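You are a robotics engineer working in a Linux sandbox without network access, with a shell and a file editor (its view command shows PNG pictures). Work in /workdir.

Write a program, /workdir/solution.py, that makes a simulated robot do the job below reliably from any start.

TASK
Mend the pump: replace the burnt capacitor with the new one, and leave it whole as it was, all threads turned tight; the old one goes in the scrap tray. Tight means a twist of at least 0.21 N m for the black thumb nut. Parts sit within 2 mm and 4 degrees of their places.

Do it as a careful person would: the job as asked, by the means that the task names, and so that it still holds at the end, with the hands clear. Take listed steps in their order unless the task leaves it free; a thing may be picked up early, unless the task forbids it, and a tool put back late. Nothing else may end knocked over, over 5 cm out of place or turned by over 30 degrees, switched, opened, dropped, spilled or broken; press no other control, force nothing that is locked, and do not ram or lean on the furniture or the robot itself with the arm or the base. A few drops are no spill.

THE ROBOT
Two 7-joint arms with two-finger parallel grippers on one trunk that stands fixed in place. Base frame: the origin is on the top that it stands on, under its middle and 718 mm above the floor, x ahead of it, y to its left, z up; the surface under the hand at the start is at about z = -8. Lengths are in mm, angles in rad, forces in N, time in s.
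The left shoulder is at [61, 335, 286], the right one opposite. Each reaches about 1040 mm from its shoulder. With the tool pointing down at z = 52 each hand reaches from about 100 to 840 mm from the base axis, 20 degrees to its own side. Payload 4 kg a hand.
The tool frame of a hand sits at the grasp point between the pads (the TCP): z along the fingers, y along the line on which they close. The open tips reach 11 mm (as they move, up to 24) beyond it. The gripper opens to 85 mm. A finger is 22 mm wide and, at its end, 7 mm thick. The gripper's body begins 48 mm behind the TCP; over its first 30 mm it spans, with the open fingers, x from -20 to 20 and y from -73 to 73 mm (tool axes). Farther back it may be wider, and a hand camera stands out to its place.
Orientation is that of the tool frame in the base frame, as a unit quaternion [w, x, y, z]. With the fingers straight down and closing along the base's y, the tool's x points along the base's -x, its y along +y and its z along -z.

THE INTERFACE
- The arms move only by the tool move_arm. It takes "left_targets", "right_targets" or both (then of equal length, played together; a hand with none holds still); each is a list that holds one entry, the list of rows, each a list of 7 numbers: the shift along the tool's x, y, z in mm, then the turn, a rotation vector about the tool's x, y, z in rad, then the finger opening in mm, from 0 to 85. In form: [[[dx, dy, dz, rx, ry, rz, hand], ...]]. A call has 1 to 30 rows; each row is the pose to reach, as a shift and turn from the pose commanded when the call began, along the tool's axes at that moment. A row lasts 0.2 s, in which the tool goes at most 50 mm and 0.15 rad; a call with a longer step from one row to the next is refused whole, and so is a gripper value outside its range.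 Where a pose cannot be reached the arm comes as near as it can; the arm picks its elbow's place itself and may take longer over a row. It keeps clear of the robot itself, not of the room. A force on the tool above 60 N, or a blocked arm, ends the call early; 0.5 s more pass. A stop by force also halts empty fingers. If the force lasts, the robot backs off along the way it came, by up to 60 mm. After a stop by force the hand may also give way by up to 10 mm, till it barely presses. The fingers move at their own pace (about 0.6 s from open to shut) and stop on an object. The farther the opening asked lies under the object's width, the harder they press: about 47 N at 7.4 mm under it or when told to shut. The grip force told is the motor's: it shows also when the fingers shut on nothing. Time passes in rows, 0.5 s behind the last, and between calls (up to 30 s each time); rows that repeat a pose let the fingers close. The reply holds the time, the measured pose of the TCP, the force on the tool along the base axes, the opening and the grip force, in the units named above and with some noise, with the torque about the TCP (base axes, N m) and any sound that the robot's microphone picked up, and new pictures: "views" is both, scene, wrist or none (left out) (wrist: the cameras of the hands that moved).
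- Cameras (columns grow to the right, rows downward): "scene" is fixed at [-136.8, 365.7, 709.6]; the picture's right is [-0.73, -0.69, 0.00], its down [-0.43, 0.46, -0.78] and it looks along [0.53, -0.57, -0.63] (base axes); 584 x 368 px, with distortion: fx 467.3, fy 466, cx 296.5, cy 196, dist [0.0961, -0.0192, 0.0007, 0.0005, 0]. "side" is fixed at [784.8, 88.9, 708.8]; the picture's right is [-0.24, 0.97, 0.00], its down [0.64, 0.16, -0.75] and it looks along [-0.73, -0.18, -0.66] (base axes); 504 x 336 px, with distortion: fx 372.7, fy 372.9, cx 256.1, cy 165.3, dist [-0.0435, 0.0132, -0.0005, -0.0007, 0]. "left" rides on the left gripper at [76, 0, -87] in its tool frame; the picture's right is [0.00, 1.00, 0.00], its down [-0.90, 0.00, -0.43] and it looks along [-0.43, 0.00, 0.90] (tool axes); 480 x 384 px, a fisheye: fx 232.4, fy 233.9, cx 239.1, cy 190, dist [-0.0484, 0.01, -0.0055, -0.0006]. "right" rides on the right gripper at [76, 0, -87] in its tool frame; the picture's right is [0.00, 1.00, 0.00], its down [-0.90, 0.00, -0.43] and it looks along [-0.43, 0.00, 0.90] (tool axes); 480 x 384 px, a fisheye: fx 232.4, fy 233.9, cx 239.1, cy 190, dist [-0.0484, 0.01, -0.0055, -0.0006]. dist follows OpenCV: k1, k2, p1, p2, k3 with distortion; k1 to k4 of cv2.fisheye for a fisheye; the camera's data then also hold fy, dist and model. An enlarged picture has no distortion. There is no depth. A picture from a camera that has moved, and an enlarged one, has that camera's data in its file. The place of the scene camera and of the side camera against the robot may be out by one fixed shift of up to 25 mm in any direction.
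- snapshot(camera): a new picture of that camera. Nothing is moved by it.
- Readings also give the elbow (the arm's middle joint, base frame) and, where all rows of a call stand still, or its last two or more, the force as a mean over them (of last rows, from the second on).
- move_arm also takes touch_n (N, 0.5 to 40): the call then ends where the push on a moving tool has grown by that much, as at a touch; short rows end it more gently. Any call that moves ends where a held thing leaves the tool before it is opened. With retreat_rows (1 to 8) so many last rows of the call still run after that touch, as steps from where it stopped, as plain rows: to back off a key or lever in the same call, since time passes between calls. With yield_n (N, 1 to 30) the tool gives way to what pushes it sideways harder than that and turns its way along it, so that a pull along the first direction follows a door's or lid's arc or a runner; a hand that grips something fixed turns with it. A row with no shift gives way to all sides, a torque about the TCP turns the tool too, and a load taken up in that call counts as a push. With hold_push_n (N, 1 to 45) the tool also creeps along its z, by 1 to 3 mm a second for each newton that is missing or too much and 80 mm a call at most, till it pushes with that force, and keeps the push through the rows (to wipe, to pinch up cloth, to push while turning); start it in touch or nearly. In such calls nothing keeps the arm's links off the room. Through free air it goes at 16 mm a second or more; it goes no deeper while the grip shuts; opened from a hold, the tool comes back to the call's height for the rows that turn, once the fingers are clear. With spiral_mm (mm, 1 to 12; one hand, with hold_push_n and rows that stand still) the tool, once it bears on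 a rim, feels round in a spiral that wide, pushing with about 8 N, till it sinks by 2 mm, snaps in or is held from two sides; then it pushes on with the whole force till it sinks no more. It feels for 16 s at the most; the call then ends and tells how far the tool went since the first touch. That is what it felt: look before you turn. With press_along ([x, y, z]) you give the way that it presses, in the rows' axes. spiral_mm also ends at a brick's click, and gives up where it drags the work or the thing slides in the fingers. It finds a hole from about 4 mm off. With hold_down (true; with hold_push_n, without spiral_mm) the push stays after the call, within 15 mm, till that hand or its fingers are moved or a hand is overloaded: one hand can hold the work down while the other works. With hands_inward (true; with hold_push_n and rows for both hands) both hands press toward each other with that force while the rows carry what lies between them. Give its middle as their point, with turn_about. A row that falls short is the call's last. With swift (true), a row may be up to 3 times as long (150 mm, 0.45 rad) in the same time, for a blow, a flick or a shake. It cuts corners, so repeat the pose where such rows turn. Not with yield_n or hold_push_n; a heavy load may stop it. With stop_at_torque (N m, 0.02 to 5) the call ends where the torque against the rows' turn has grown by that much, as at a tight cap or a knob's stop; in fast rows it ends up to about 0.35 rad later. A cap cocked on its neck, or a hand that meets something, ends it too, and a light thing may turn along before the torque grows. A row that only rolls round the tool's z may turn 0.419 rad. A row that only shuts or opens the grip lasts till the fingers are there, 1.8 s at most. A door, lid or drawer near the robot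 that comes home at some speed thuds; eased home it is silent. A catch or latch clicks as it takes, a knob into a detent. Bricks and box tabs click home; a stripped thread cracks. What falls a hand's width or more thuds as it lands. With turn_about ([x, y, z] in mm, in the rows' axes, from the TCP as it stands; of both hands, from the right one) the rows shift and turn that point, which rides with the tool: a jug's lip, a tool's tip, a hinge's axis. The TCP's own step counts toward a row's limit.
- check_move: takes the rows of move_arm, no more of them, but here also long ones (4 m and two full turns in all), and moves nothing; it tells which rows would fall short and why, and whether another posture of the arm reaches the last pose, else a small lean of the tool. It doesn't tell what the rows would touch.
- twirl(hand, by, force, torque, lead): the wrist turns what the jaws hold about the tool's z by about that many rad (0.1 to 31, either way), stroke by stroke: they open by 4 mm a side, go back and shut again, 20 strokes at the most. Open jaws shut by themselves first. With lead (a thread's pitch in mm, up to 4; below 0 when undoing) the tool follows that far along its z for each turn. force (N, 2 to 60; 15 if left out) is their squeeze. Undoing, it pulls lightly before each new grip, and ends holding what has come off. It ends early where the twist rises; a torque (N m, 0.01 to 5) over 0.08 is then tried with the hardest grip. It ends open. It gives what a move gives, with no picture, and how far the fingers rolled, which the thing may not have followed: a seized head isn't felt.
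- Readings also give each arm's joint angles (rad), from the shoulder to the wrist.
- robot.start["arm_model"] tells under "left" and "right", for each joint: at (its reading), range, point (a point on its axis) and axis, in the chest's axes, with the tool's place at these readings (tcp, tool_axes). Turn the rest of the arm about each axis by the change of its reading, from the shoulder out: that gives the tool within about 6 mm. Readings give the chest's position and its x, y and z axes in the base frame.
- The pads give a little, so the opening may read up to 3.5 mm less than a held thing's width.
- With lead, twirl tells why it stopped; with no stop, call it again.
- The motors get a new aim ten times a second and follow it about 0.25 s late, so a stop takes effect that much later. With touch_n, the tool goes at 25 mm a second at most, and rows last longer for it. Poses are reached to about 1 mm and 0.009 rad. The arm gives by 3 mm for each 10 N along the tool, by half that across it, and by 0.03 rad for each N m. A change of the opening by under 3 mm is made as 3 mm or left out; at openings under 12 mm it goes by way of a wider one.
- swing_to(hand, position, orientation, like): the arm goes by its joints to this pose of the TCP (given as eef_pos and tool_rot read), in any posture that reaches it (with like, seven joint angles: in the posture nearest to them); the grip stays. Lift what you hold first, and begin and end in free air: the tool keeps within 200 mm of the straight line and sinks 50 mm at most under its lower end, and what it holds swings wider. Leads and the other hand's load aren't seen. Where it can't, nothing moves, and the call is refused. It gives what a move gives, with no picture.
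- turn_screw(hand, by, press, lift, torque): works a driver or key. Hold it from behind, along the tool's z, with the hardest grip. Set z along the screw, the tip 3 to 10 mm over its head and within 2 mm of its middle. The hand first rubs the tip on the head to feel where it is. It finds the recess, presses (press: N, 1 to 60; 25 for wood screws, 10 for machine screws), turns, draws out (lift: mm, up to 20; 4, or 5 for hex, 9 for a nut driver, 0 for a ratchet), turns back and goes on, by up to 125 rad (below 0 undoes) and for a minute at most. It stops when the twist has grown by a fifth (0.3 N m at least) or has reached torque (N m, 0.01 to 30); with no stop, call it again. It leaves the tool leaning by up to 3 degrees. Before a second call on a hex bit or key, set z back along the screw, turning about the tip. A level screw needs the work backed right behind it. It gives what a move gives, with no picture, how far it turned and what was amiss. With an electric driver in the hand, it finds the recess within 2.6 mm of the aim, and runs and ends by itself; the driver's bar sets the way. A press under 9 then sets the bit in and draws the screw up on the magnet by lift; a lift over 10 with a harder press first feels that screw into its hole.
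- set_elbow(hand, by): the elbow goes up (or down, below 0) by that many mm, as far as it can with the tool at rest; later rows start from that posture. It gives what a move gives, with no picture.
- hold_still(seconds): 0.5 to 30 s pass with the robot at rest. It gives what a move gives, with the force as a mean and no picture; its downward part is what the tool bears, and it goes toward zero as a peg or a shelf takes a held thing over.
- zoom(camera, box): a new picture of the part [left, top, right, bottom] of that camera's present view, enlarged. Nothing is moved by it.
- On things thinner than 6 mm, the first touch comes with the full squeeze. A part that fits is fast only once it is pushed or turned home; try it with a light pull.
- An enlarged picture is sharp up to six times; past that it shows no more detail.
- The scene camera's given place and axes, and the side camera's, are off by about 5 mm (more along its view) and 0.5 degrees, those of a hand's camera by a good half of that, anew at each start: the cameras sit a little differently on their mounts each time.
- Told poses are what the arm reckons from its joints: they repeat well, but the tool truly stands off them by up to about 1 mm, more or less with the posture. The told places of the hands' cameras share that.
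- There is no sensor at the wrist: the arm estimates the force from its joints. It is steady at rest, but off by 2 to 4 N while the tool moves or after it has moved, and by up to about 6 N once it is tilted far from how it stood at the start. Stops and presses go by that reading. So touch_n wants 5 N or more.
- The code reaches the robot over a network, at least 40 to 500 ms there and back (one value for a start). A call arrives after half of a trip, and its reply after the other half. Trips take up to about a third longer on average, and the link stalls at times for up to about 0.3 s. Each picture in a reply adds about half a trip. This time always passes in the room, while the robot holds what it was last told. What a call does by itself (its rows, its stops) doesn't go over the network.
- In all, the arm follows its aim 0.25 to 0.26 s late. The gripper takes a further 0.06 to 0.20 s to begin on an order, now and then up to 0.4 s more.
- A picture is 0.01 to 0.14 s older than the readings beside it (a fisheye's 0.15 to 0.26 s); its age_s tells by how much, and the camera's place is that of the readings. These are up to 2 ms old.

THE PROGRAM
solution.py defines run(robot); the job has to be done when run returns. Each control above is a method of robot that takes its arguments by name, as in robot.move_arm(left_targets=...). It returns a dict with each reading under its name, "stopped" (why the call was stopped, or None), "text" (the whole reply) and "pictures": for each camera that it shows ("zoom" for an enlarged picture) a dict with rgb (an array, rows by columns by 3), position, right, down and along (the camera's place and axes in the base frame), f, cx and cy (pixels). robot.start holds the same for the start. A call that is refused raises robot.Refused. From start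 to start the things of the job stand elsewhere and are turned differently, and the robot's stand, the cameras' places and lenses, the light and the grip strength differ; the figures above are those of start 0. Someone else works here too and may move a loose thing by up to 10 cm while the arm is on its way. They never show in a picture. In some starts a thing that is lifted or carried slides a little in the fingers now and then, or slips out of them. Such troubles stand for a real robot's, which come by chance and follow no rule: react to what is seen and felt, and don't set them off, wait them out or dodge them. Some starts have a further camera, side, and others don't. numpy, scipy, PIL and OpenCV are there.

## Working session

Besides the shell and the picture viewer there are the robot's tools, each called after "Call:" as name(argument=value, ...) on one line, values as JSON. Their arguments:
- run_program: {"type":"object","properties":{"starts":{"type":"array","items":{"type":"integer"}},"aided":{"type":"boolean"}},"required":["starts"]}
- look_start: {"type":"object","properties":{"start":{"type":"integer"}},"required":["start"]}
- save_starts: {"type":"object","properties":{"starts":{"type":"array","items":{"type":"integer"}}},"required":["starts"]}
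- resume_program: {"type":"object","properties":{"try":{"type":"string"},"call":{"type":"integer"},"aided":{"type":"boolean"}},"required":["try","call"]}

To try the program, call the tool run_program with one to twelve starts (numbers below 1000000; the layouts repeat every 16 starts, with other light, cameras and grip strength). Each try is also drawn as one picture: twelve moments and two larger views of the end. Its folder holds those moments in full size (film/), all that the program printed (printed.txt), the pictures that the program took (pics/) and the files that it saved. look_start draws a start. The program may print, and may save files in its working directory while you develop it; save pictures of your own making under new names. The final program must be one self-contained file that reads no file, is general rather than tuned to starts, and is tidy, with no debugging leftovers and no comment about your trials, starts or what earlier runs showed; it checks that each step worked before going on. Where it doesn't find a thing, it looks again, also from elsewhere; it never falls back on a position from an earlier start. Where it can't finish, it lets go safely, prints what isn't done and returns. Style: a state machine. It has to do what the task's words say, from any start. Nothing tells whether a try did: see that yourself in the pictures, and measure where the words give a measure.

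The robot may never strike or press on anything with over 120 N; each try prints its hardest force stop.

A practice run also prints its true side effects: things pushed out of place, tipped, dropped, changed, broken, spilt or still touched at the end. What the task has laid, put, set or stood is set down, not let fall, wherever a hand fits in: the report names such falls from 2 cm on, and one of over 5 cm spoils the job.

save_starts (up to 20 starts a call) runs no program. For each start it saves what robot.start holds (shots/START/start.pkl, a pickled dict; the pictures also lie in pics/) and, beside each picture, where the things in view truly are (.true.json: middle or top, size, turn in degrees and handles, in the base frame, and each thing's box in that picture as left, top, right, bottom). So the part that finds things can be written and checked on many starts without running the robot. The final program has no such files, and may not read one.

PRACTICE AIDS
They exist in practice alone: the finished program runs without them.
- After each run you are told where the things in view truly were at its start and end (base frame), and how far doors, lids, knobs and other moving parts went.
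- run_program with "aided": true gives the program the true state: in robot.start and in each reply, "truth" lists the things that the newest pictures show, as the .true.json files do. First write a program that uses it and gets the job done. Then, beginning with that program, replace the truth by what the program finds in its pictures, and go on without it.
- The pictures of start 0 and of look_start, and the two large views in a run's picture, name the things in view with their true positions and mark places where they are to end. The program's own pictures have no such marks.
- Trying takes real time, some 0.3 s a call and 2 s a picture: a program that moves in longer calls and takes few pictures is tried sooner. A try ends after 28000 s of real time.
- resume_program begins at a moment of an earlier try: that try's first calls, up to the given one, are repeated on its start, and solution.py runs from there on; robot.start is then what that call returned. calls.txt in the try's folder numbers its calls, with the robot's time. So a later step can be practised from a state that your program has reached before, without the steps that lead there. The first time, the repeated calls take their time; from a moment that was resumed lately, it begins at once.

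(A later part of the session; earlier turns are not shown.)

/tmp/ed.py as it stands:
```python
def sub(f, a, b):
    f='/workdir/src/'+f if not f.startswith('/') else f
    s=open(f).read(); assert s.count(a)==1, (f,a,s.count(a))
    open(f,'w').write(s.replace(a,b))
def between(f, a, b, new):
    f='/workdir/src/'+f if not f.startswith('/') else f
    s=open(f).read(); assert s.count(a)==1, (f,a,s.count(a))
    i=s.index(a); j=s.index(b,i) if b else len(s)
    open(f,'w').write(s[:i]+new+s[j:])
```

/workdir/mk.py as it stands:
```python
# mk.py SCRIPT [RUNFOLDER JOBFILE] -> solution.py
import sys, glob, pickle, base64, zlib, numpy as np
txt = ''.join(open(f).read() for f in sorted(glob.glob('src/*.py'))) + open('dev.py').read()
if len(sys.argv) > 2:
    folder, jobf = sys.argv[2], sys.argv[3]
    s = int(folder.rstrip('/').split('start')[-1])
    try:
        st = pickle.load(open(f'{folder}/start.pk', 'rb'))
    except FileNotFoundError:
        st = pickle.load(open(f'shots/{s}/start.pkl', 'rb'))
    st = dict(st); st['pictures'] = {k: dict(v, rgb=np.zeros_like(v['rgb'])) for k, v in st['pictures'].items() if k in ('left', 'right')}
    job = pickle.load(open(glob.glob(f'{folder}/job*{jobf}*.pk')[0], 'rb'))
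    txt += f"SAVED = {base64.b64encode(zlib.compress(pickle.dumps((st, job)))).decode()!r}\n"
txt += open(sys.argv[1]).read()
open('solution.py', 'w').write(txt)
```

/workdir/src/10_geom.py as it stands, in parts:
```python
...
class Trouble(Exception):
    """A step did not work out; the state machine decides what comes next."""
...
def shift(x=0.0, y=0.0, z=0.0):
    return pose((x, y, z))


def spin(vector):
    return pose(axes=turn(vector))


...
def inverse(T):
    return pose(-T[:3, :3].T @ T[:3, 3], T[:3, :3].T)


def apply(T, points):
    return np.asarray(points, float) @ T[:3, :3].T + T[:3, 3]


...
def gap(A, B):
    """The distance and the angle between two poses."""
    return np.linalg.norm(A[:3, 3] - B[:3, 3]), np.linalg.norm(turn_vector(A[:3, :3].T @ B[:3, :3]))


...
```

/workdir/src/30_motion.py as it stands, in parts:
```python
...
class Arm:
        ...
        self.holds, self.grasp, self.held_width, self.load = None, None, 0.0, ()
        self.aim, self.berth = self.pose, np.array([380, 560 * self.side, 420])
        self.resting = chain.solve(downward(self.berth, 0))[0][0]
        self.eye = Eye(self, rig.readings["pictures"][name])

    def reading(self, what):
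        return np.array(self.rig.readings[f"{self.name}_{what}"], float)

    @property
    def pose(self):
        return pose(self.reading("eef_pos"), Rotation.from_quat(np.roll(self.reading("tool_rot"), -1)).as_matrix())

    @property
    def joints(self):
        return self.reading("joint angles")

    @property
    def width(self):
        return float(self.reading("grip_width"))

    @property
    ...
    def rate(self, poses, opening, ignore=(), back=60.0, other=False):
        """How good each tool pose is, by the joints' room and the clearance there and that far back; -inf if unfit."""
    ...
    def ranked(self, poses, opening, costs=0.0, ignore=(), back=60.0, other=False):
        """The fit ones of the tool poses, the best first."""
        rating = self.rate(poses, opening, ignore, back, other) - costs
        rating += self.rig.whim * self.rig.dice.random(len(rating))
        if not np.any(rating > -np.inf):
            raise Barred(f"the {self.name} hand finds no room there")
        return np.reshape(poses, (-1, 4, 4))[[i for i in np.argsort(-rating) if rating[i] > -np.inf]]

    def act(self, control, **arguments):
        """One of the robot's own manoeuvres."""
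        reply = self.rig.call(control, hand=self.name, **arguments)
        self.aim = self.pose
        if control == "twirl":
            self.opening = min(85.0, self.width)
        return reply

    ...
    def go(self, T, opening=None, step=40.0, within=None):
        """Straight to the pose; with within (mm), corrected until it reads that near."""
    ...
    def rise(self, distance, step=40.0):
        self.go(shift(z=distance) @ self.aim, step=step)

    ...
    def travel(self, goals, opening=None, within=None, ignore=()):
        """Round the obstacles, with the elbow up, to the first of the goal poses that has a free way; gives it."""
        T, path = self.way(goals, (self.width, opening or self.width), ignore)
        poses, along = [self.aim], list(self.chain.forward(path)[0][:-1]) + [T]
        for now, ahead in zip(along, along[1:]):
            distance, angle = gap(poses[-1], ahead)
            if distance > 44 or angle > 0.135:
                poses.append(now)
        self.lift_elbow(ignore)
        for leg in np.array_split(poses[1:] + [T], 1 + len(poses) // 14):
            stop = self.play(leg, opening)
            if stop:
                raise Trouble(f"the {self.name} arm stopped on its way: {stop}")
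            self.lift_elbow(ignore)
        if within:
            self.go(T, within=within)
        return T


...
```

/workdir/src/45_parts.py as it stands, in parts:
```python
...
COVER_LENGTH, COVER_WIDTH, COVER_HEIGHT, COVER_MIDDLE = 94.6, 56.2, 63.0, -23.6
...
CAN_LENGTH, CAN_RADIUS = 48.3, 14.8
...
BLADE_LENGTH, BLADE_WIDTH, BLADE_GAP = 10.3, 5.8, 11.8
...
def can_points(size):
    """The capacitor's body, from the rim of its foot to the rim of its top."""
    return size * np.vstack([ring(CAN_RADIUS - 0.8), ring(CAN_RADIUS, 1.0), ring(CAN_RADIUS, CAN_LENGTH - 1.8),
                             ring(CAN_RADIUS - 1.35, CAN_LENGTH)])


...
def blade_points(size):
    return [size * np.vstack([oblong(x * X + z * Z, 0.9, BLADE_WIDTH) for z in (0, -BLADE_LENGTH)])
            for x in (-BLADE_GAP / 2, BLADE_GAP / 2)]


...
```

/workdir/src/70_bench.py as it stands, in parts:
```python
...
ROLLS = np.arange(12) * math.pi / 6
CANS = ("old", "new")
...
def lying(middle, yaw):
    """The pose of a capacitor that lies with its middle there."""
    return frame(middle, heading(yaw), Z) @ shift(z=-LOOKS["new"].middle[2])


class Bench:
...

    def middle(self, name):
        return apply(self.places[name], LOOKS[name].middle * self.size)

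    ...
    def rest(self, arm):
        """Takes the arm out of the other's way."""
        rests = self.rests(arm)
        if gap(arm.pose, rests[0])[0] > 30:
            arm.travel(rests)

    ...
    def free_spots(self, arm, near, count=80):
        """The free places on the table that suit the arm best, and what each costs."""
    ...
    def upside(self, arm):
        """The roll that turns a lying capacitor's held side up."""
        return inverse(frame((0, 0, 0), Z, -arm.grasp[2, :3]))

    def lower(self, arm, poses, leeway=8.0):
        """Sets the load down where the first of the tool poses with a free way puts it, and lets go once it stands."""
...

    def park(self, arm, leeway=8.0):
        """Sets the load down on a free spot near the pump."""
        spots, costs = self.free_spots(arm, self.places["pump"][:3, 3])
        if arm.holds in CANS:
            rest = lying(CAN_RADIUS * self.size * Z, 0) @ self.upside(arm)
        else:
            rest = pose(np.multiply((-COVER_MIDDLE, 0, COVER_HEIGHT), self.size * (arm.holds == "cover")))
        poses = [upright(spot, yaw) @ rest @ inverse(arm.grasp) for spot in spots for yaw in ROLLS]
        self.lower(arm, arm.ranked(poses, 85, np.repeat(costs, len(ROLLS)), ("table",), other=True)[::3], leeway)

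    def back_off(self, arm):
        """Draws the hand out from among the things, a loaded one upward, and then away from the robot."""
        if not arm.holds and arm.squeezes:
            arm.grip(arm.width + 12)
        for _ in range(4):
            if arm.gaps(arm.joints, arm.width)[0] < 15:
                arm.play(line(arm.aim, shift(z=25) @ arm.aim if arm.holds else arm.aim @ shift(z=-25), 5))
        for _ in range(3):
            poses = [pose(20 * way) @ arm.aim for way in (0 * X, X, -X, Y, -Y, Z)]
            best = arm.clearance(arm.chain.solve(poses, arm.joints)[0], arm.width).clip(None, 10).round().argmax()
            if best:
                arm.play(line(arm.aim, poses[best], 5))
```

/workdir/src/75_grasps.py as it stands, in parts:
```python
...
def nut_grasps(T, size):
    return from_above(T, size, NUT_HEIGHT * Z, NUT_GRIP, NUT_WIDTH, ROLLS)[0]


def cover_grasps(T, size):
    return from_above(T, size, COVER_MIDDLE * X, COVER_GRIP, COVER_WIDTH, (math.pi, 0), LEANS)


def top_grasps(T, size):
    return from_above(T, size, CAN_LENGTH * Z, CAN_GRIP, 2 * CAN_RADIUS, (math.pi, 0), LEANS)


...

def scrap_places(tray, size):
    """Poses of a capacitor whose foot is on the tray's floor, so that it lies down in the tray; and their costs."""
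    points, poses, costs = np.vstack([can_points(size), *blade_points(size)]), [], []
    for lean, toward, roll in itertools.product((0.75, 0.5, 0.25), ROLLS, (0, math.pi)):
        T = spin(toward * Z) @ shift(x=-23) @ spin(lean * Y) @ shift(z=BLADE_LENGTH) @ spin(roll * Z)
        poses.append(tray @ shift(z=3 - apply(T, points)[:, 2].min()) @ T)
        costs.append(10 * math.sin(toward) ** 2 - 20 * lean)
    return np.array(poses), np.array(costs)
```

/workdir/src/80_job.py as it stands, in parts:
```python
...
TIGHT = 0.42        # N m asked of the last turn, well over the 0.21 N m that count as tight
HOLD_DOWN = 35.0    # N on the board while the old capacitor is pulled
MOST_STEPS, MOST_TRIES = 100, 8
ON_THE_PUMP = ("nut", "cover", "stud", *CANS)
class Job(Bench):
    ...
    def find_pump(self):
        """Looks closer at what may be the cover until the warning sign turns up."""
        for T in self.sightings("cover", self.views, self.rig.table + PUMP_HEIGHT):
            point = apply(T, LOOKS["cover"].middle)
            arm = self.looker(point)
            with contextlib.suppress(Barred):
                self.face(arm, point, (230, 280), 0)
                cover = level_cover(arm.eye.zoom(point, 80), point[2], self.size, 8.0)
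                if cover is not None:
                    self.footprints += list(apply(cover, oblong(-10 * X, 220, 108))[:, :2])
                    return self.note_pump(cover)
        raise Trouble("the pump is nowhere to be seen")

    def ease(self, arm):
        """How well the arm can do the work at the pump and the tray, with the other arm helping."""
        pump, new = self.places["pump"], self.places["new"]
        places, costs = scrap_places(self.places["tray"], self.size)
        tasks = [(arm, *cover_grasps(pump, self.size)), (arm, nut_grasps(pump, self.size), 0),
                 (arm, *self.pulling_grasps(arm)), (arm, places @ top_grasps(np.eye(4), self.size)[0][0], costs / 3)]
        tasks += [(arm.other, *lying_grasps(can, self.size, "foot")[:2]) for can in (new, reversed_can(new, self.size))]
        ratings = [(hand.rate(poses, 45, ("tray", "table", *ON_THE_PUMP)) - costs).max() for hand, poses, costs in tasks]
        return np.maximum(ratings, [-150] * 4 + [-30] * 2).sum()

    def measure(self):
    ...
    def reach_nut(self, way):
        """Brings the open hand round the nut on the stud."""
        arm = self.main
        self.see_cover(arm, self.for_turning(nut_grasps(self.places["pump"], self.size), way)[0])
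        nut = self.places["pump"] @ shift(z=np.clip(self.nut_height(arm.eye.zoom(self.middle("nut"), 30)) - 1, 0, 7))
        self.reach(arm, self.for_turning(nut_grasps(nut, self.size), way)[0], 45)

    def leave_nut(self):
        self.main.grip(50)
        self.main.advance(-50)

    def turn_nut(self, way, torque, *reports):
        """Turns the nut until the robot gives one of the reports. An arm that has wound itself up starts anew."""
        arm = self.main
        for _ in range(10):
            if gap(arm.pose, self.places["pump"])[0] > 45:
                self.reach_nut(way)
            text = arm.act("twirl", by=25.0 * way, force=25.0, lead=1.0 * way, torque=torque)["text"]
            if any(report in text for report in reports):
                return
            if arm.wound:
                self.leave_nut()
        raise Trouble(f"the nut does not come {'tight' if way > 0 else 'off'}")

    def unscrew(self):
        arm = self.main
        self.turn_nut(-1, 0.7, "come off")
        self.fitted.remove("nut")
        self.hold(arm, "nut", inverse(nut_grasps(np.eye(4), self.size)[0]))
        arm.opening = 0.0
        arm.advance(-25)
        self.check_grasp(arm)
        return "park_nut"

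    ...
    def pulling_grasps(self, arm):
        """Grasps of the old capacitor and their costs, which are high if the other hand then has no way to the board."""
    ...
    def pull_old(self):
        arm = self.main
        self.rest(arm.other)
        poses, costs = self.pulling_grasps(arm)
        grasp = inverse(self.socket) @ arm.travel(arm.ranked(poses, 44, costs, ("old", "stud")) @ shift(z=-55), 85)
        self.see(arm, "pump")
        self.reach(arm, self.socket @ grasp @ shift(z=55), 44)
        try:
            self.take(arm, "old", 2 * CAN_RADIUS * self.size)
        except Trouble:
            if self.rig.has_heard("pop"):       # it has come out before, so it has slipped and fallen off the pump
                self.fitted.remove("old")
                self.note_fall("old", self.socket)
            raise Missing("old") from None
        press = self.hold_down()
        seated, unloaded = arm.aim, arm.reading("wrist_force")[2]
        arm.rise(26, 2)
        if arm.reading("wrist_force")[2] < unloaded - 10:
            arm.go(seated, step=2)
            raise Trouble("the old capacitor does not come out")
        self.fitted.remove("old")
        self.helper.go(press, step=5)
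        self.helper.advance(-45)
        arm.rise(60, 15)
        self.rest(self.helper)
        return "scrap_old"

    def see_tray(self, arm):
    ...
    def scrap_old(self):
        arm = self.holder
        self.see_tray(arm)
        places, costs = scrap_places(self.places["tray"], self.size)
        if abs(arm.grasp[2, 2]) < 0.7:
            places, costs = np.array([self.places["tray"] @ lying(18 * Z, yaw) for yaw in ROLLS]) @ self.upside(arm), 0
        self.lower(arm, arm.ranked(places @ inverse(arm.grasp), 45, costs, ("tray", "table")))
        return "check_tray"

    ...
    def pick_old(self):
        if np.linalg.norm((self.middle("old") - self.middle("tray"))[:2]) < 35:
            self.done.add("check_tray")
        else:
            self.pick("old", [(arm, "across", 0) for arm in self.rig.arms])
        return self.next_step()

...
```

```bash
cd /workdir && cut -c1-330 runs/024_start68/log.txt | sed "s/{'by.*}//"
```

```text
  #2 twirl left n=0  t=223.3 p=[207.6, 384.5, 215.6] q=[-0.83, -0.28, -0.34, 2.38, -0.11, 1.02, -1.07] F=[-1.9, -0.1, -0.6] M=[0.06, -0.39, 0.04] w=46.7/0.1 fingers rolled: -3.002 | strokes: 2
  #3 move_arm left n=24  t=228.8 p=[207.8, 383.1, 216.2] q=[-0.1, -0.28, 0.18, 2.4, 0.06, 1.01, 1.62] F=[-1.5, 0.0, -0.8] M=[0.17, -0.27, 0.04] w=46.7/0.1 
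  #4 twirl left n=0  t=240.1 p=[207.3, 384.0, 216.6] q=[-0.78, -0.27, -0.3, 2.38, -0.1, 1.02, -1.1] F=[-1.0, 0.9, -1.5] M=[0.03, -0.18, 0.04] w=45.5/0.1 fingers rolled: -3.002 | strokes: 2
  #5 move_arm left n=24  t=245.5 p=[207.8, 382.8, 216.7] q=[-0.02, -0.28, 0.24, 2.4, 0.08, 1.02, 1.58] F=[-1.8, 1.5, -0.8] M=[-0.12, -0.36, 0.02] w=45.5/0.1 
  #6 twirl left n=0  t=256.7 p=[207.4, 384.3, 217.1] q=[-0.71, -0.28, -0.25, 2.39, -0.08, 1.02, -1.13] F=[-1.0, -0.3, -1.4] M=[0.12, -0.3, 0.15] w=47.6/0.1 fingers rolled: -3.002 | strokes: 2
  #7 move_arm left n=24  t=262.1 p=[207.1, 382.7, 217.3] q=[0.07, -0.3, 0.31, 2.4, 0.1, 1.02, 1.55] F=[-1.3, 2.2, 0.1] M=[-0.2, -0.17, 0.09] w=47.6/0.0 
  #8 twirl left n=0  t=274.0 p=[207.4, 384.3, 217.8] q=[-0.64, -0.27, -0.21, 2.38, -0.06, 1.02, -1.15] F=[-1.5, 1.1, -1.3] M=[-0.07, -0.27, 0.13] w=47.6/0.2 fingers rolled: -3.002 | strokes: 2
  #9 move_arm left n=24  t=279.4 p=[207.9, 383.5, 217.8] q=[0.11, -0.3, 0.34, 2.4, 0.11, 1.03, 1.53] F=[-0.8, 0.6, 0.1] M=[-0.02, -0.1, 0.14] w=47.6/0.1 
  #10 twirl left n=0  t=290.9 p=[207.5, 383.9, 218.3] q=[-0.61, -0.27, -0.19, 2.38, -0.05, 1.02, -1.18] F=[-0.8, 1.5, -0.7] M=[-0.13, -0.11, 0.13] w=47.1/0.1 fingers rolled: -3.002 | strokes: 2
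  #11 move_arm left n=24  t=296.4 p=[207.8, 383.4, 218.3] q=[0.14, -0.3, 0.36, 2.4, 0.12, 1.03, 1.5] F=[-1.6, 1.0, -0.8] M=[-0.07, -0.32, 0.07] w=47.6/0.0 
  #12 twirl left n=0  t=307.9 p=[207.5, 383.9, 218.7] q=[-0.58, -0.27, -0.16, 2.38, -0.05, 1.02, -1.18] F=[-1.4, 0.6, -0.5] M=[0.04, -0.31, 0.07] w=45.5/0.0 fingers rolled: -3.002 | strokes: 2
  #13 move_arm left n=24  t=313.4 p=[208.0, 382.9, 218.6] q=[0.17, -0.3, 0.38, 2.4, 0.13, 1.04, 1.5] F=[-2.0, 1.9, -1.4] M=[-0.16, -0.36, 0.13] w=45.5/0.0 
  #14 twirl left n=0  t=324.9 p=[207.3, 384.0, 219.5] q=[-0.56, -0.27, -0.14, 2.38, -0.05, 1.03, -1.18] F=[-1.3, 1.4, -0.6] M=[-0.13, -0.36, 0.06] w=47.1/0.0 fingers rolled: -3.002 | strokes: 2
  #15 move_arm left n=24  t=330.5 p=[207.6, 383.1, 219.2] q=[0.2, -0.31, 0.39, 2.4, 0.14, 1.04, 1.48] F=[-1.3, 0.5, 0.1] M=[0.0, -0.36, 0.09] w=47.1/0.2 
  #16 twirl left n=0  t=342.1 p=[207.6, 384.2, 219.8] q=[-0.55, -0.27, -0.13, 2.38, -0.04, 1.03, -1.2] F=[-1.8, 2.2, -0.3] M=[-0.26, -0.39, 0.03] w=47.6/0.1 fingers rolled: -3.002 | strokes: 2
  #17 move_arm left n=24  t=347.5 p=[207.7, 382.8, 219.7] q=[0.22, -0.32, 0.4, 2.4, 0.14, 1.04, 1.47] F=[-1.7, 1.6, -0.2] M=[-0.07, -0.38, 0.07] w=47.6/0.0 
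  #18 twirl left n=0  t=359.1 p=[207.3, 384.4, 220.1] q=[-0.54, -0.27, -0.13, 2.38, -0.04, 1.03, -1.2] F=[-1.3, 0.8, -1.5] M=[-0.01, -0.23, 0.05] w=47.6/0.1 fingers rolled: -3.002 | strokes: 2
  #19 move_arm left n=24  t=364.5 p=[207.5, 383.6, 219.8] q=[0.22, -0.32, 0.41, 2.4, 0.14, 1.04, 1.47] F=[-2.7, 1.9, -0.3] M=[-0.15, -0.49, 0.07] w=47.6/0.0 
  #20 twirl left n=0  t=376.1 p=[207.4, 383.8, 220.4] q=[-0.53, -0.28, -0.11, 2.38, -0.04, 1.03, -1.19] F=[-1.0, 1.4, -1.5] M=[-0.05, -0.27, 0.1] w=46.7/0.2 fingers rolled: -3.002 | strokes: 2
  #21 move_arm left n=24  t=381.5 p=[207.7, 383.2, 220.0] q=[0.23, -0.32, 0.41, 2.39, 0.14, 1.05, 1.46] F=[-1.4, 1.9, -0.9] M=[-0.15, -0.25, 0.06] w=46.7/0.0 
  #22 twirl left n=0  t=391.0 p=[207.4, 383.6, 225.4] q=[-0.52, -0.28, -0.12, 2.37, -0.04, 1.06, -1.21] F=[-1.2, 1.4, -0.8] M=[-0.14, -0.3, 0.05] w=31.3/43.9 fingers rolled: -3.002 | strokes: 2 | stopped: it has come off its thread and is still held
  #23 move_arm left n=1  t=391.8 p=[207.0, 383.6, 251.3] q=[-0.52, -0.32, -0.11, 2.3, -0.04, 1.16, -1.2] F=[-0.8, 1.0, -2.0] M=[-0.09, -0.2, 0.0] w=31.3/43.3 
```

```bash
cd /workdir && cp -r src src_023 && cat > e1.py <<'EOF'
from ed import *
between('80_job.py', '    def turn_nut(self, way, torque, *reports):', '    def unscrew(self):', '''    def turn_nut(self, way, torque, *reports):
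        """Turns the nut until the robot gives one of the reports; stroke by stroke, lest the arm wind itself up."""
        arm = self.main
        for _ in range(30):
            if gap(arm.pose, self.places["pump"])[0] > 45:
                self.reach_nut(way)
            start = arm.aim
            text = arm.act("twirl", by=STROKE * way, force=25.0, lead=PITCH * way, torque=torque)["text"]
            if any(report in text for report in reports):
                return
            arm.go(shift(z=arm.pose[2, 3] - start[2, 3]) @ start)
            if arm.wound:
                self.leave_nut()
        raise Trouble(f"the nut does not come {'tight' if way > 0 else 'off'}")

''')
sub('80_job.py', '''HOLD_DOWN = 35.0 ''', '''STROKE, PITCH = 5 * math.pi / 6, 1.0        # five of the nut's twelve teeth; mm for each turn
HOLD_DOWN = 35.0 ''')
sub('80_job.py', '''        arm.rise(60, 15)
        self.rest(self.helper)
''', '''        self.rest(self.helper)
        arm.rise(60, 15)
''')
sub('80_job.py', 'point[2], self.size, 8.0)', 'point[2], self.size, 20.0)')
between('80_job.py', '''        places, costs = scrap_places(self.places["tray"], self.size)
        if abs''', '        return "check_tray"', '''        stands, costs = self.stands(arm)
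        self.lower(arm, arm.ranked(self.tray_floor @ stands @ inverse(arm.grasp), 45, costs, ("tray", "table")))
''')
sub('80_job.py', '''        places, costs = scrap_places(self.places["tray"], self.size)
        tasks = [(arm, *cover_grasps(pump, self.size)), (arm, nut_grasps(pump, self.size), 0),
                 (arm, *self.pulling_grasps(arm)), (arm, places @ top_grasps(np.eye(4), self.size)[0][0], costs / 3)]
''', '''        tasks = [(arm, *cover_grasps(pump, self.size)), (arm, nut_grasps(pump, self.size), 0),
                 (arm, *self.pulling_grasps(arm))]
''')
sub('80_job.py', '''        return np.maximum(ratings, [-150] * 4 + [-30] * 2).sum()
''', '''        return np.maximum(ratings, [-150] * 3 + [-30] * 2).sum() + self.ease_at_tray(arm)

    def ease_at_tray(self, arm):
        cans, costs = leaning_cans(self.size)
        poses = self.tray_floor @ cans @ top_grasps(np.eye(4), self.size)[0][0]
        return max(-150, *(arm.rate(poses, 45, ("tray", "table", *ON_THE_PUMP)) - costs / 3))
''')
sub('80_job.py', '[(arm, "across", 0) for arm in self.rig.arms]', '[(arm, "across", -self.ease_at_tray(arm)) for arm in self.rig.arms]')
between('75_grasps.py', 'def scrap_places', None, '''def leaning_cans(size):
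    """Poses of a capacitor whose foot is on the floor, so that it lies down across the origin; and their costs."""
    points, poses, costs = np.vstack([can_points(size), *blade_points(size)]), [], []
    for lean, toward, roll in itertools.product((0.75, 0.5, 0.25), ROLLS, (0, math.pi)):
        T = spin(toward * Z) @ shift(x=-23) @ spin(lean * Y) @ shift(z=BLADE_LENGTH) @ spin(roll * Z)
        poses.append(shift(z=-apply(T, points)[:, 2].min()) @ T)
        costs.append(10 * math.sin(toward) ** 2 - 20 * lean)
    return np.array(poses), np.array(costs)
''')
between('70_bench.py', '    def park(self, arm, leeway=8.0):', '    def back_off', '''    def stands(self, arm):
        """Poses of the load, on a floor at the origin, in which it can be let go; and what each costs."""
        if arm.holds not in CANS:
            T = pose(np.multiply((-COVER_MIDDLE, 0, COVER_HEIGHT), self.size * (arm.holds == "cover")))
        elif arm.grasp[2, 2] > -0.7:
            T = lying(CAN_RADIUS * self.size * Z, 0) @ self.upside(arm)
        else:
            return leaning_cans(self.size)
        return np.array([spin(yaw * Z) @ T for yaw in ROLLS]), np.zeros(len(ROLLS))

    def park(self, arm, leeway=8.0):
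        """Sets the load down on a free spot near the pump."""
        (spots, spot_costs), (stands, costs) = self.free_spots(arm, self.places["pump"][:3, 3]), self.stands(arm)
        poses = [pose(spot) @ stands @ inverse(arm.grasp) for spot in spots]
        self.lower(arm, arm.ranked(poses, 85, np.add.outer(spot_costs, costs).ravel(), ("table",), other=True)[::3], leeway)

''')
sub('70_bench.py', '''    def middle(self, name):''', '''    @property
    def tray_floor(self):
        return self.places["tray"] @ shift(z=3)

    def middle(self, name):''')
sub('30_motion.py', '''            if distance > 44 or angle > 0.135:''', '''            if distance > (22 if self.holds else 44) or angle > 0.135:''')
EOF
PYTHONPATH=. python3 e1.py && grep -n "scrap_places" src/* fake2.py t/dry.py; cat fake2.py | head -60; (OMP_NUM_THREADS=1 timeout 550 python3 t/dry.py 0 1 2 3 4 5 6 7 > /tmp/d1.txt 2>&1 & OMP_NUM_THREADS=1 timeout 550 python3 t/dry.py 8 9 10 11 12 13 14 15 > /tmp/d2.txt 2>&1; wait); cut -c1-230 /tmp/d1.txt /tmp/d2.txt
```

```text
exec(open('/workdir/fake.py').read().split('def make(')[0].replace('G = Job.measure', 'G = Job.measure'))
EXTRA = {4: dict(tray=(120, 631, 60), block=(30, 198, 0), leaflet=(-150, 400, 95)), 8: dict(tray=(11, 210, 100), block=(40, -195, 0), leaflet=(-210, 50, 90)), 14: dict(block=(236, 27, 0))}
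AXIS = {1: -159, 7: -90}
Fake.hold_still = lambda s, **k: s.reply()
_tw = Fake.twirl
def tw(s, hand, by, **o):
    r = _tw(s, hand, by); r['text'] = 'come off, torque asked for'; return r
Fake.twirl = tw
def make(st, end=1):
    r = Fake(st); job = r.job = Job(r); t = _t.truth(st); rig = job.rig
    p = t['blue water pump']; job.size = s = p['size'][0] / 223; rig.table = z = p['foot_top_z'][0]
    job.note_pump(upright([*t['black thumb nut']['centre'][:2], z + 183 * s], math.radians(p['yaw'])))
    job.footprints += list(apply(job.places['pump'], oblong(-10 * X, 220, 108))[:, :2])
    for n, m in (('tray', 'scrap tray'), ('block', 'spares block'), ('leaflet', 'water pump leaflet')):
        x, y, yaw = (*t[m]['centre'][:2], t[m]['yaw']) if m in t else EXTRA[st][n]
        T = upright([x, y, z], math.radians(yaw))
        if n == 'leaflet': T = T @ shift(y=-94) @ spin(-LEAFLET_LEAN * X); job.footprints += list(apply(T, oblong(0 * X, 0.9 * LEAFLET_WIDTH, 0))[:, :2])
        else: job.footprints += list(apply(T, ring(40, n=8))[:, :2])
        job.note(n, T)
    k = t['new capacitor']; job.footprints.append(k['centre'][:2])
    yaw = AXIS.get(st % 16, k['yaw'] + 90)
    job.note('new', frame([*k['centre'][:2], z + 14.8 * s], end * heading(math.radians(yaw)), Z) @ shift(z=-20 * s))
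    take = job.take
    def take2(arm, name, width, *a): r.thing[arm.name] = width; take(arm, name, width, *a)
    job.take = take2
    return r, job
Eye.zoom = Eye.look = lambda s, *a, **k: s.first
0 1 right {'l': 8, 'r': 8} 344 16s nut [108. 129.] cover [157.  28.] press [14.  6.] z[-0.  -0.7 -0.7] RELAY right 55 to [ 151. -134.    1.] meet [ 410. -133.  210.]
1 1 right {'l': 8, 'r': 8} 323 17s nut [ 74. 151.] cover [85. 80.] press [14.  6.] z[-0.  -0.7 -0.7] RELAY right 55 to [332. -92.   4.] meet [340. 157. 198.]
2 1 left {'r': 8, 'l': 8} 294 22s nut [ 142. -114.] cover [  32. -185.] press [-11.  14.] z[-0.8 -0.3 -0.5] meet [410. 134. 210.]
3 1 left {'r': 8, 'l': 8} 287 8s nut [ 273. -103.] cover [303.  -6.] press [-7. 13.] z[-0.3 -0.8 -0.5] meet [410. 134. 211.]
4 1 left {'r': 8, 'l': 8} 375 14s nut [177.  -6.] cover [173. 114.] press [ -6. -16.] z[ 0.4  0.9 -0.4] RELAY right 64 to [  7. 119.   1.] meet [201. 130. 297.]
5 1 left {'r': 8, 'l': 8} 289 8s nut [ 307. -149.] cover [297. -71.] press [-10.  15.] z[-0.9 -0.4 -0.4] meet [ 340. -155.  199.]
6 1 right {'l': 8, 'r': 8} 320 13s nut [296.  50.] cover [ 26. 116.] press [15.  7.] z[-0.  -0.7 -0.7] RELAY right 30 to [262. -68.   3.] meet [340.  65. 211.]
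7 1 left {'r': 8, 'l': 8} 297 17s nut [ 176. -192.] cover [  74. -152.] press [-7. 14.] z[-0.3 -0.8 -0.5] meet [ 410. -166.  211.]
8 1 left {'r': 8, 'l': 8} 356 14s nut [ 162. -182.] cover [ -48. -158.] press [ -5. -15.] z[ 0.4  0.9 -0.4] RELAY left 60 to [150. 212.   9.] meet [410. 245. 199.]
9 1 left {'r': 8, 'l': 8} 312 10s nut [ 311. -144.] cover [  30. -164.] press [-7. 14.] z[-0.4 -0.9 -0.4] meet [ 340. -156.  198.]
10 1 left {'r': 8, 'l': 8} 296 22s nut [ 136. -146.] cover [  26. -187.] press [-9. 14.] z[-0.7 -0.7 -0.4] meet [ 340. -156.  198.]
11 1 left {'r': 8, 'l': 8} 308 9s nut [294. -36.] cover [194.   6.] press [-10. -15.] z[-0.9  0.4 -0.4] meet [ 340. -155.  199.]
12 1 left {'r': 8, 'l': 8} 293 10s nut [  55. -146.] cover [ 348. -146.] press [-8. 15.] z[-0.7 -0.7 -0.4] meet [ 340. -156.  199.]
13 1 left {'r': 8, 'l': 8} 302 23s nut [ 141. -160.] cover [ 341. -112.] press [-7. 14.] z[-0.3 -0.8 -0.5] meet [340. 134. 211.]
14 1 left {'r': 8, 'l': 8} 301 9s nut [  48. -154.] cover [306. -85.] press [-10.  16.] z[-0.8 -0.3 -0.5] meet [ 340. -155.  199.]
15 1 left {'r': 8, 'l': 8} 293 10s nut [ 116. -136.] cover [  15. -155.] press [-9. 15.] z[-0.9 -0.4 -0.4] meet [340. 133. 210.]
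```

```bash
cd /workdir && python3 mk.py go.py
```

```text
(no output)
```

Call:
run_program(starts=[73,74,75,76,77,78,79,80,84,88,100,104], aided=true)

```text
start 73: the program ran to its end; ended at 1019 s after 337 calls; force stops 0; side effects: none; picture: runs/025_start73/film.png
truly, at the start (base frame, mm): blue water pump middle [192.0, -43.0, 88.0], turned -98.0 degrees; grey terminal cover middle [194.0, -31.0, 142.0], turned -98.0 degrees; new capacitor middle [289.0, 163.0, 12.0], turned 76.0 degrees; black thumb nut middle [191.0, -54.0, 180.0], turned -98.0 degrees; scrap tray top [254.0, -263.0, -1.0], turned -104.0 degrees; water pump leaflet middle [461.0, 10.0, 120.0], turned -77.0 degrees; spares block middle [229.0, 174.0, 5.0], turned -91.0 degrees; work cloth middle [564.0, 258.0, -4.0], its own corners [[202.0, 583.0, -3.0], [431.0, -200.0, -4.0], [883.0, -33.0, -5.0], [711.0, 682.0, -4.0]], 100% lying open; scrap tray middle [254.0, -263.0, 9.0], turned -104.0 degrees
truly, at the end (base frame, mm): blue water pump middle [191.0, -43.0, 88.0], turned -97.0 degrees; grey terminal cover middle [193.0, -31.0, 142.0], turned -97.0 degrees; new capacitor middle [195.0, -14.0, 135.0], turned -96.0 degrees; black thumb nut middle [190.0, -54.0, 180.0], turned -19.0 degrees; burnt capacitor middle [254.0, -272.0, 14.0], turned 166.0 degrees; scrap tray top [254.0, -263.0, -1.0], turned -104.0 degrees
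truly, parts that move: red side cutters handle turns from 0 (shut) to 38 (open) degrees: 0 at the start, 0 to 0 on the way, 0 at the end; orange side cutters handle turns from 0 (shut) to 38 (open) degrees: -0 at the start, -0 to -0 on the way, -0 at the end
END finish 1019.1 left

start 74: the program ran to its end; ended at 975 s after 325 calls; force stops 0; side effects: none; picture: runs/025_start74/film.png
truly, at the start (base frame, mm): blue water pump middle [259.0, 15.0, 91.0], turned -108.0 degrees; grey terminal cover middle [263.0, 26.0, 145.0], turned -108.0 degrees; new capacitor middle [290.0, 211.0, 13.0], turned -10.0 degrees; black thumb nut middle [256.0, 5.0, 184.0], turned -108.0 degrees; scrap tray top [260.0, -241.0, 3.0], turned -85.0 degrees; water pump leaflet middle [471.0, -9.0, 126.0], turned -91.0 degrees; spares block middle [239.0, 209.0, 9.0], turned -98.0 degrees; scrap tray middle [260.0, -241.0, 12.0], turned -85.0 degrees; work cloth middle [628.0, 208.0, -1.0], its own corners [[353.0, 609.0, 1.0], [391.0, -206.0, -1.0], [869.0, -150.0, -1.0], [871.0, 586.0, 0.0]], 100% lying open
truly, at the end (base frame, mm): blue water pump middle [259.0, 14.0, 91.0], turned -107.0 degrees; grey terminal cover middle [263.0, 26.0, 145.0], turned -107.0 degrees; new capacitor middle [268.0, 42.0, 139.0], turned 73.0 degrees; black thumb nut middle [256.0, 4.0, 184.0], turned -75.0 degrees; burnt capacitor middle [258.0, -245.0, 17.0], turned -24.0 degrees; scrap tray top [260.0, -241.0, 3.0], turned -85.0 degrees
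truly, parts that move: red side cutters handle turns from 0 (shut) to 38 (open) degrees: -0 at the start, -0 to -0 on the way, -0 at the end
END finish 974.5 left

start 75: the program ran to its end; ended at 1051 s after 359 calls; force stops 0; side effects: none; picture: runs/025_start75/film.png
truly, at the start (base frame, mm): blue water pump middle [194.0, -153.0, 94.0], turned -13.0 degrees; grey terminal cover middle [181.0, -150.0, 149.0], turned -13.0 degrees; new capacitor middle [303.0, 78.0, 13.0], turned -19.0 degrees; black thumb nut middle [204.0, -156.0, 188.0], turned -13.0 degrees; scrap tray top [314.0, -347.0, 2.0], turned -62.0 degrees; scrap tray middle [314.0, -347.0, 10.0], turned -62.0 degrees; water pump leaflet middle [483.0, -113.0, 126.0], turned -77.0 degrees
truly, at the end (base frame, mm): blue water pump middle [194.0, -155.0, 94.0], turned -12.0 degrees; grey terminal cover middle [182.0, -152.0, 149.0], turned -12.0 degrees; new capacitor middle [165.0, -148.0, 142.0], turned -11.0 degrees; black thumb nut middle [205.0, -157.0, 188.0], turned -108.0 degrees; burnt capacitor middle [313.0, -350.0, 17.0], turned -32.0 degrees; scrap tray top [314.0, -347.0, 2.0], turned -62.0 degrees
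truly, parts that move: red side cutters handle turns from 0 (shut) to 38 (open) degrees: -0 at the start, -0 to -0 on the way, -0 at the end
take_cover#251: the cover slipped out of the left hand
END finish 1050.6 left

start 76: the program ran to its end; ended at 1113 s after 428 calls; force stops 0; side effects: none; picture: runs/025_start76/film.png
truly, at the start (base frame, mm): blue water pump middle [205.0, -75.0, 94.0], turned -90.0 degrees; grey terminal cover middle [205.0, -63.0, 149.0], turned -90.0 degrees; new capacitor middle [155.0, 151.0, 17.0], turned 155.0 degrees; black thumb nut middle [205.0, -86.0, 190.0], turned 106.0 degrees; scrap tray top [298.0, -288.0, 3.0], turned -52.0 degrees; water pump leaflet middle [469.0, -48.0, 131.0], turned -77.0 degrees; scrap tray middle [298.0, -288.0, 12.0], turned -52.0 degrees; red side cutters middle [662.0, 31.0, 8.0], turned 59.0 degrees
truly, at the end (base frame, mm): blue water pump middle [205.0, -76.0, 94.0], turned -90.0 degrees; grey terminal cover middle [205.0, -63.0, 149.0], turned -90.0 degrees; new capacitor middle [205.0, -46.0, 142.0], turned -90.0 degrees; black thumb nut middle [205.0, -87.0, 188.0], turned 156.0 degrees; burnt capacitor middle [302.0, -290.0, 18.0], turned 66.0 degrees; scrap tray top [298.0, -288.0, 3.0], turned -52.0 degrees
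truly, parts that move: red side cutters handle turns from 0 (shut) to 38 (open) degrees: -0 at the start, -0 to -0 on the way, -0 at the end; orange side cutters handle turns from 0 (shut) to 38 (open) degrees: 0 at the start, 0 to 0 on the way, 0 at the end
park_nut#108: the nut slipped out of the left hand
fit_cover#247: the pump is not where it was
fit_cover#265: the pump is not where it was
fit_cover#285: the pump is not where it was
fit_cover#333: the cover meets something on its way down
fit_cover#344: the cover meets something on its way down
END finish 1113.1 left

start 77: the program ran to its end; ended at 1021 s after 326 calls; force stops 0; side effects: none; picture: runs/025_start77/film.png
truly, at the start (base frame, mm): blue water pump middle [234.0, 30.0, 95.0], turned -110.0 degrees; grey terminal cover middle [239.0, 42.0, 150.0], turned -110.0 degrees; new capacitor middle [207.0, 297.0, 13.0], turned 86.0 degrees; black thumb nut middle [231.0, 20.0, 190.0], turned -110.0 degrees; scrap tray top [288.0, -216.0, 3.0], turned -97.0 degrees; water pump leaflet middle [476.0, 34.0, 125.0], turned -84.0 degrees; spares block middle [202.0, 224.0, 9.0], turned -97.0 degrees; work cloth middle [608.0, 267.0, -1.0], its own corners [[288.0, 635.0, 0.0], [419.0, -171.0, -1.0], [888.0, -61.0, -1.0], [805.0, 671.0, 0.0]], 100% lying open; scrap tray middle [288.0, -216.0, 12.0], turned -97.0 degrees
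truly, at the end (base frame, mm): blue water pump middle [234.0, 29.0, 95.0], turned -110.0 degrees; grey terminal cover middle [239.0, 41.0, 150.0], turned -110.0 degrees; new capacitor middle [244.0, 58.0, 144.0], turned 71.0 degrees; black thumb nut middle [230.0, 19.0, 190.0], turned -104.0 degrees; burnt capacitor middle [307.0, -223.0, 17.0], turned 159.0 degrees; scrap tray top [289.0, -215.0, 3.0], turned -97.0 degrees
truly, parts that move: red side cutters handle turns from 0 (shut) to 38 (open) degrees: -0 at the start, -0 to -0 on the way, -0 at the end; orange side cutters handle turns from 0 (shut) to 38 (open) degrees: 0 at the start, 0 to 0 on the way, 0 at the end
END finish 1020.7 left

start 78: the program ran to its end; ended at 1076 s after 351 calls; force stops 0; side effects: none; picture: runs/025_start78/film.png
truly, at the start (base frame, mm): blue water pump middle [225.0, -174.0, 94.0], turned -74.0 degrees; grey terminal cover middle [221.0, -161.0, 150.0], turned -74.0 degrees; new capacitor middle [340.0, 173.0, 12.0], turned 49.0 degrees; black thumb nut middle [228.0, -184.0, 190.0], turned -74.0 degrees; scrap tray top [226.0, -419.0, 1.0], turned -73.0 degrees; water pump leaflet middle [456.0, -208.0, 130.0], turned -95.0 degrees; scrap tray middle [226.0, -419.0, 11.0], turned -73.0 degrees
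truly, at the end (base frame, mm): blue water pump middle [225.0, -174.0, 94.0], turned -74.0 degrees; grey terminal cover middle [221.0, -161.0, 150.0], turned -74.0 degrees; new capacitor middle [216.0, -144.0, 143.0], turned -73.0 degrees; black thumb nut middle [228.0, -184.0, 190.0], turned 166.0 degrees; burnt capacitor middle [229.0, -415.0, 16.0], turned -43.0 degrees; scrap tray top [226.0, -419.0, 1.0], turned -73.0 degrees
truly, parts that move: red side cutters handle turns from 0 (shut) to 38 (open) degrees: -0 at the start, -0 to -0 on the way, -0 at the end; orange side cutters handle turns from 0 (shut) to 38 (open) degrees: 0 at the start, 0 to 0 on the way, 0 at the end
END finish 1075.7 left

start 79: the program ran to its end; ended at 936 s after 313 calls; force stops 0; side effects: none; picture: runs/025_start79/film.png
truly, at the start (base frame, mm): blue water pump middle [264.0, -66.0, 90.0], turned -79.0 degrees; grey terminal cover middle [261.0, -54.0, 143.0], turned -79.0 degrees; new capacitor middle [244.0, 141.0, 13.0], turned -99.0 degrees; black thumb nut middle [266.0, -76.0, 182.0], turned 168.0 degrees; scrap tray top [282.0, -257.0, 3.0], turned -73.0 degrees; water pump leaflet middle [462.0, -7.0, 123.0], turned -78.0 degrees; scrap tray middle [282.0, -257.0, 12.0], turned -73.0 degrees; spares block middle [183.0, 185.0, 9.0], turned -47.0 degrees; work cloth middle [570.0, 239.0, -1.0], its own corners [[214.0, 571.0, 1.0], [427.0, -217.0, -1.0], [883.0, -59.0, -1.0], [725.0, 660.0, 0.0]], 100% lying open
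truly, at the end (base frame, mm): blue water pump middle [264.0, -67.0, 90.0], turned -79.0 degrees; grey terminal cover middle [261.0, -56.0, 143.0], turned -79.0 degrees; new capacitor middle [259.0, -38.0, 137.0], turned 101.0 degrees; black thumb nut middle [266.0, -77.0, 181.0], turned 90.0 degrees; burnt capacitor middle [283.0, -258.0, 17.0], turned 17.0 degrees; scrap tray top [282.0, -257.0, 3.0], turned -73.0 degrees
truly, parts that move: red side cutters handle turns from 0 (shut) to 38 (open) degrees: -0 at the start, -0 to -0 on the way, -0 at the end; orange side cutters handle turns from 0 (shut) to 38 (open) degrees: -0 at the start, -0 to -0 on the way, -0 at the end
END finish 935.9 right

start 80: the program ran to its end; ended at 724 s after 270 calls; force stops 0; side effects: none; picture: runs/025_start80/film.png
truly, at the start (base frame, mm): blue water pump middle [286.0, -41.0, 83.0], turned -76.0 degrees; grey terminal cover middle [283.0, -29.0, 136.0], turned -76.0 degrees; new capacitor middle [275.0, 95.0, 6.0], turned -91.0 degrees; black thumb nut middle [288.0, -51.0, 176.0], turned -62.0 degrees; scrap tray top [355.0, -207.0, -4.0], turned -81.0 degrees; water pump leaflet middle [505.0, -13.0, 118.0], turned -79.0 degrees; spares block middle [243.0, 149.0, 2.0], turned -90.0 degrees; work cloth middle [615.0, 231.0, -7.0], its own corners [[263.0, 567.0, -6.0], [468.0, -223.0, -7.0], [925.0, -70.0, -7.0], [774.0, 651.0, -6.0]], 100% lying open; scrap tray middle [355.0, -207.0, 5.0], turned -81.0 degrees; ball bearing middle [721.0, 328.0, 58.0], turned -79.0 degrees
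truly, at the end (base frame, mm): blue water pump middle [286.0, -41.0, 83.0], turned -76.0 degrees; grey terminal cover middle [67.0, 92.0, 22.0], turned -30.0 degrees; new capacitor middle [279.0, -13.0, 130.0], turned -75.0 degrees; black thumb nut middle [109.0, 129.0, 0.0], turned -39.0 degrees; burnt capacitor middle [355.0, -203.0, 10.0], turned -171.0 degrees; scrap tray top [355.0, -207.0, -4.0], turned -81.0 degrees
truly, parts that move: red side cutters handle turns from 0 (shut) to 38 (open) degrees: -0 at the start, -0 to -0 on the way, -0 at the end; orange side cutters handle turns from 0 (shut) to 38 (open) degrees: 0 at the start, 0 to 0 on the way, 0 at the end
take_cover#251: the right hand has no proper hold of the cover
take_cover#255: the cover is not where it was
take_cover#268: the right hand finds no room there
take_cover#268: the left hand finds no room there
take_cover#268: the right hand finds no room there
take_cover#268: the left hand finds no room there
take_cover#268: the right hand finds no room there
take_cover#268: the left hand finds no room there
END give_up 724.0 left

start 84: the program ran to its end; ended at 1078 s after 343 calls; force stops 0; side effects: none; picture: runs/025_start84/film.png
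truly, at the start (base frame, mm): blue water pump middle [204.0, 372.0, 95.0], turned 72.0 degrees; grey terminal cover middle [199.0, 359.0, 156.0], turned 72.0 degrees; new capacitor middle [16.0, 66.0, 6.0], turned 69.0 degrees; black thumb nut middle [207.0, 384.0, 200.0], turned 72.0 degrees; scrap tray top [118.0, 634.0, -6.0], turned 63.0 degrees
truly, at the end (base frame, mm): blue water pump middle [204.0, 372.0, 95.0], turned 72.0 degrees; grey terminal cover middle [199.0, 360.0, 156.0], turned 72.0 degrees; new capacitor middle [193.0, 341.0, 150.0], turned 73.0 degrees; black thumb nut middle [207.0, 384.0, 200.0], turned -179.0 degrees; burnt capacitor middle [121.0, 640.0, 10.0], turned -27.0 degrees; scrap tray top [118.0, 634.0, -6.0], turned 63.0 degrees
END finish 1077.5 left

start 88: the program ran to its end; ended at 1818 s after 677 calls; force stops 0; side effects: pump capacitor on the floor; picture: runs/025_start88/film.png
truly, at the start (base frame, mm): blue water pump middle [131.0, 16.0, 97.0], turned 87.0 degrees; grey terminal cover middle [130.0, 3.0, 155.0], turned 87.0 degrees; new capacitor middle [-9.0, -88.0, 14.0], turned -93.0 degrees; black thumb nut middle [132.0, 28.0, 196.0], turned -95.0 degrees; scrap tray top [15.0, 203.0, 2.0], turned 90.0 degrees
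truly, at the end (base frame, mm): blue water pump middle [131.0, 16.0, 97.0], turned 87.0 degrees; grey terminal cover middle [-47.0, 118.0, 31.0], turned 120.0 degrees; new capacitor middle [462.0, -103.0, -696.0], turned -49.0 degrees; black thumb nut middle [163.0, 207.0, 7.0], turned -37.0 degrees; burnt capacitor middle [9.0, 183.0, 17.0], turned -115.0 degrees; scrap tray top [17.0, 203.0, 2.0], turned 90.0 degrees
hand_over#177: the new slipped out of the left hand
hand_over#213: the new slipped out of the left hand
recover#262: the new is not where it was
recover#316: the new is not where it was
recover#377: the new is not where it was
recover#428: the new is not where it was
recover#482: the new is not where it was
recover#552: the new is not where it was
recover#611: the new is not where it was
recover#675: the new is not where it was
END give_up 1818.2 right

start 100: the program ran to its end; ended at 1078 s after 377 calls; force stops 0; side effects: none; picture: runs/025_start100/film.png
truly, at the start (base frame, mm): blue water pump middle [204.0, 372.0, 95.0], turned 72.0 degrees; grey terminal cover middle [199.0, 359.0, 156.0], turned 72.0 degrees; new capacitor middle [16.0, 66.0, 6.0], turned 69.0 degrees; black thumb nut middle [207.0, 384.0, 200.0], turned 72.0 degrees; scrap tray top [118.0, 634.0, -6.0], turned 63.0 degrees
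truly, at the end (base frame, mm): blue water pump middle [204.0, 372.0, 95.0], turned 72.0 degrees; grey terminal cover middle [199.0, 359.0, 156.0], turned 72.0 degrees; new capacitor middle [193.0, 341.0, 149.0], turned -109.0 degrees; black thumb nut middle [207.0, 384.0, 200.0], turned -146.0 degrees; burnt capacitor middle [120.0, 639.0, 10.0], turned 153.0 degrees; scrap tray top [118.0, 634.0, -6.0], turned 63.0 degrees
relay_new#190: the new slipped out of the right hand
start_nut#286: the nut slipped out of the left hand
start_nut#305: the nut slipped out of the left hand
END finish 1078.0 left

start 104: the program ran to its end; ended at 1047 s after 366 calls; force stops 0; side effects: none; picture: runs/025_start104/film.png
truly, at the start (base frame, mm): blue water pump middle [131.0, 16.0, 97.0], turned 87.0 degrees; grey terminal cover middle [130.0, 3.0, 155.0], turned 87.0 degrees; new capacitor middle [-9.0, -88.0, 14.0], turned -93.0 degrees; black thumb nut middle [132.0, 28.0, 196.0], turned -95.0 degrees; scrap tray top [15.0, 203.0, 2.0], turned 90.0 degrees
truly, at the end (base frame, mm): blue water pump middle [131.0, 16.0, 97.0], turned 87.0 degrees; grey terminal cover middle [130.0, 4.0, 154.0], turned 87.0 degrees; new capacitor middle [129.0, -15.0, 148.0], turned -95.0 degrees; black thumb nut middle [132.0, 28.0, 195.0], turned -87.0 degrees; burnt capacitor middle [13.0, 192.0, 18.0], turned -67.0 degrees; scrap tray top [15.0, 203.0, 2.0], turned 90.0 degrees
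take_cover#266: the left hand has no proper hold of the cover
take_cover#270: the cover is not where it was
END finish 1046.4 left
```

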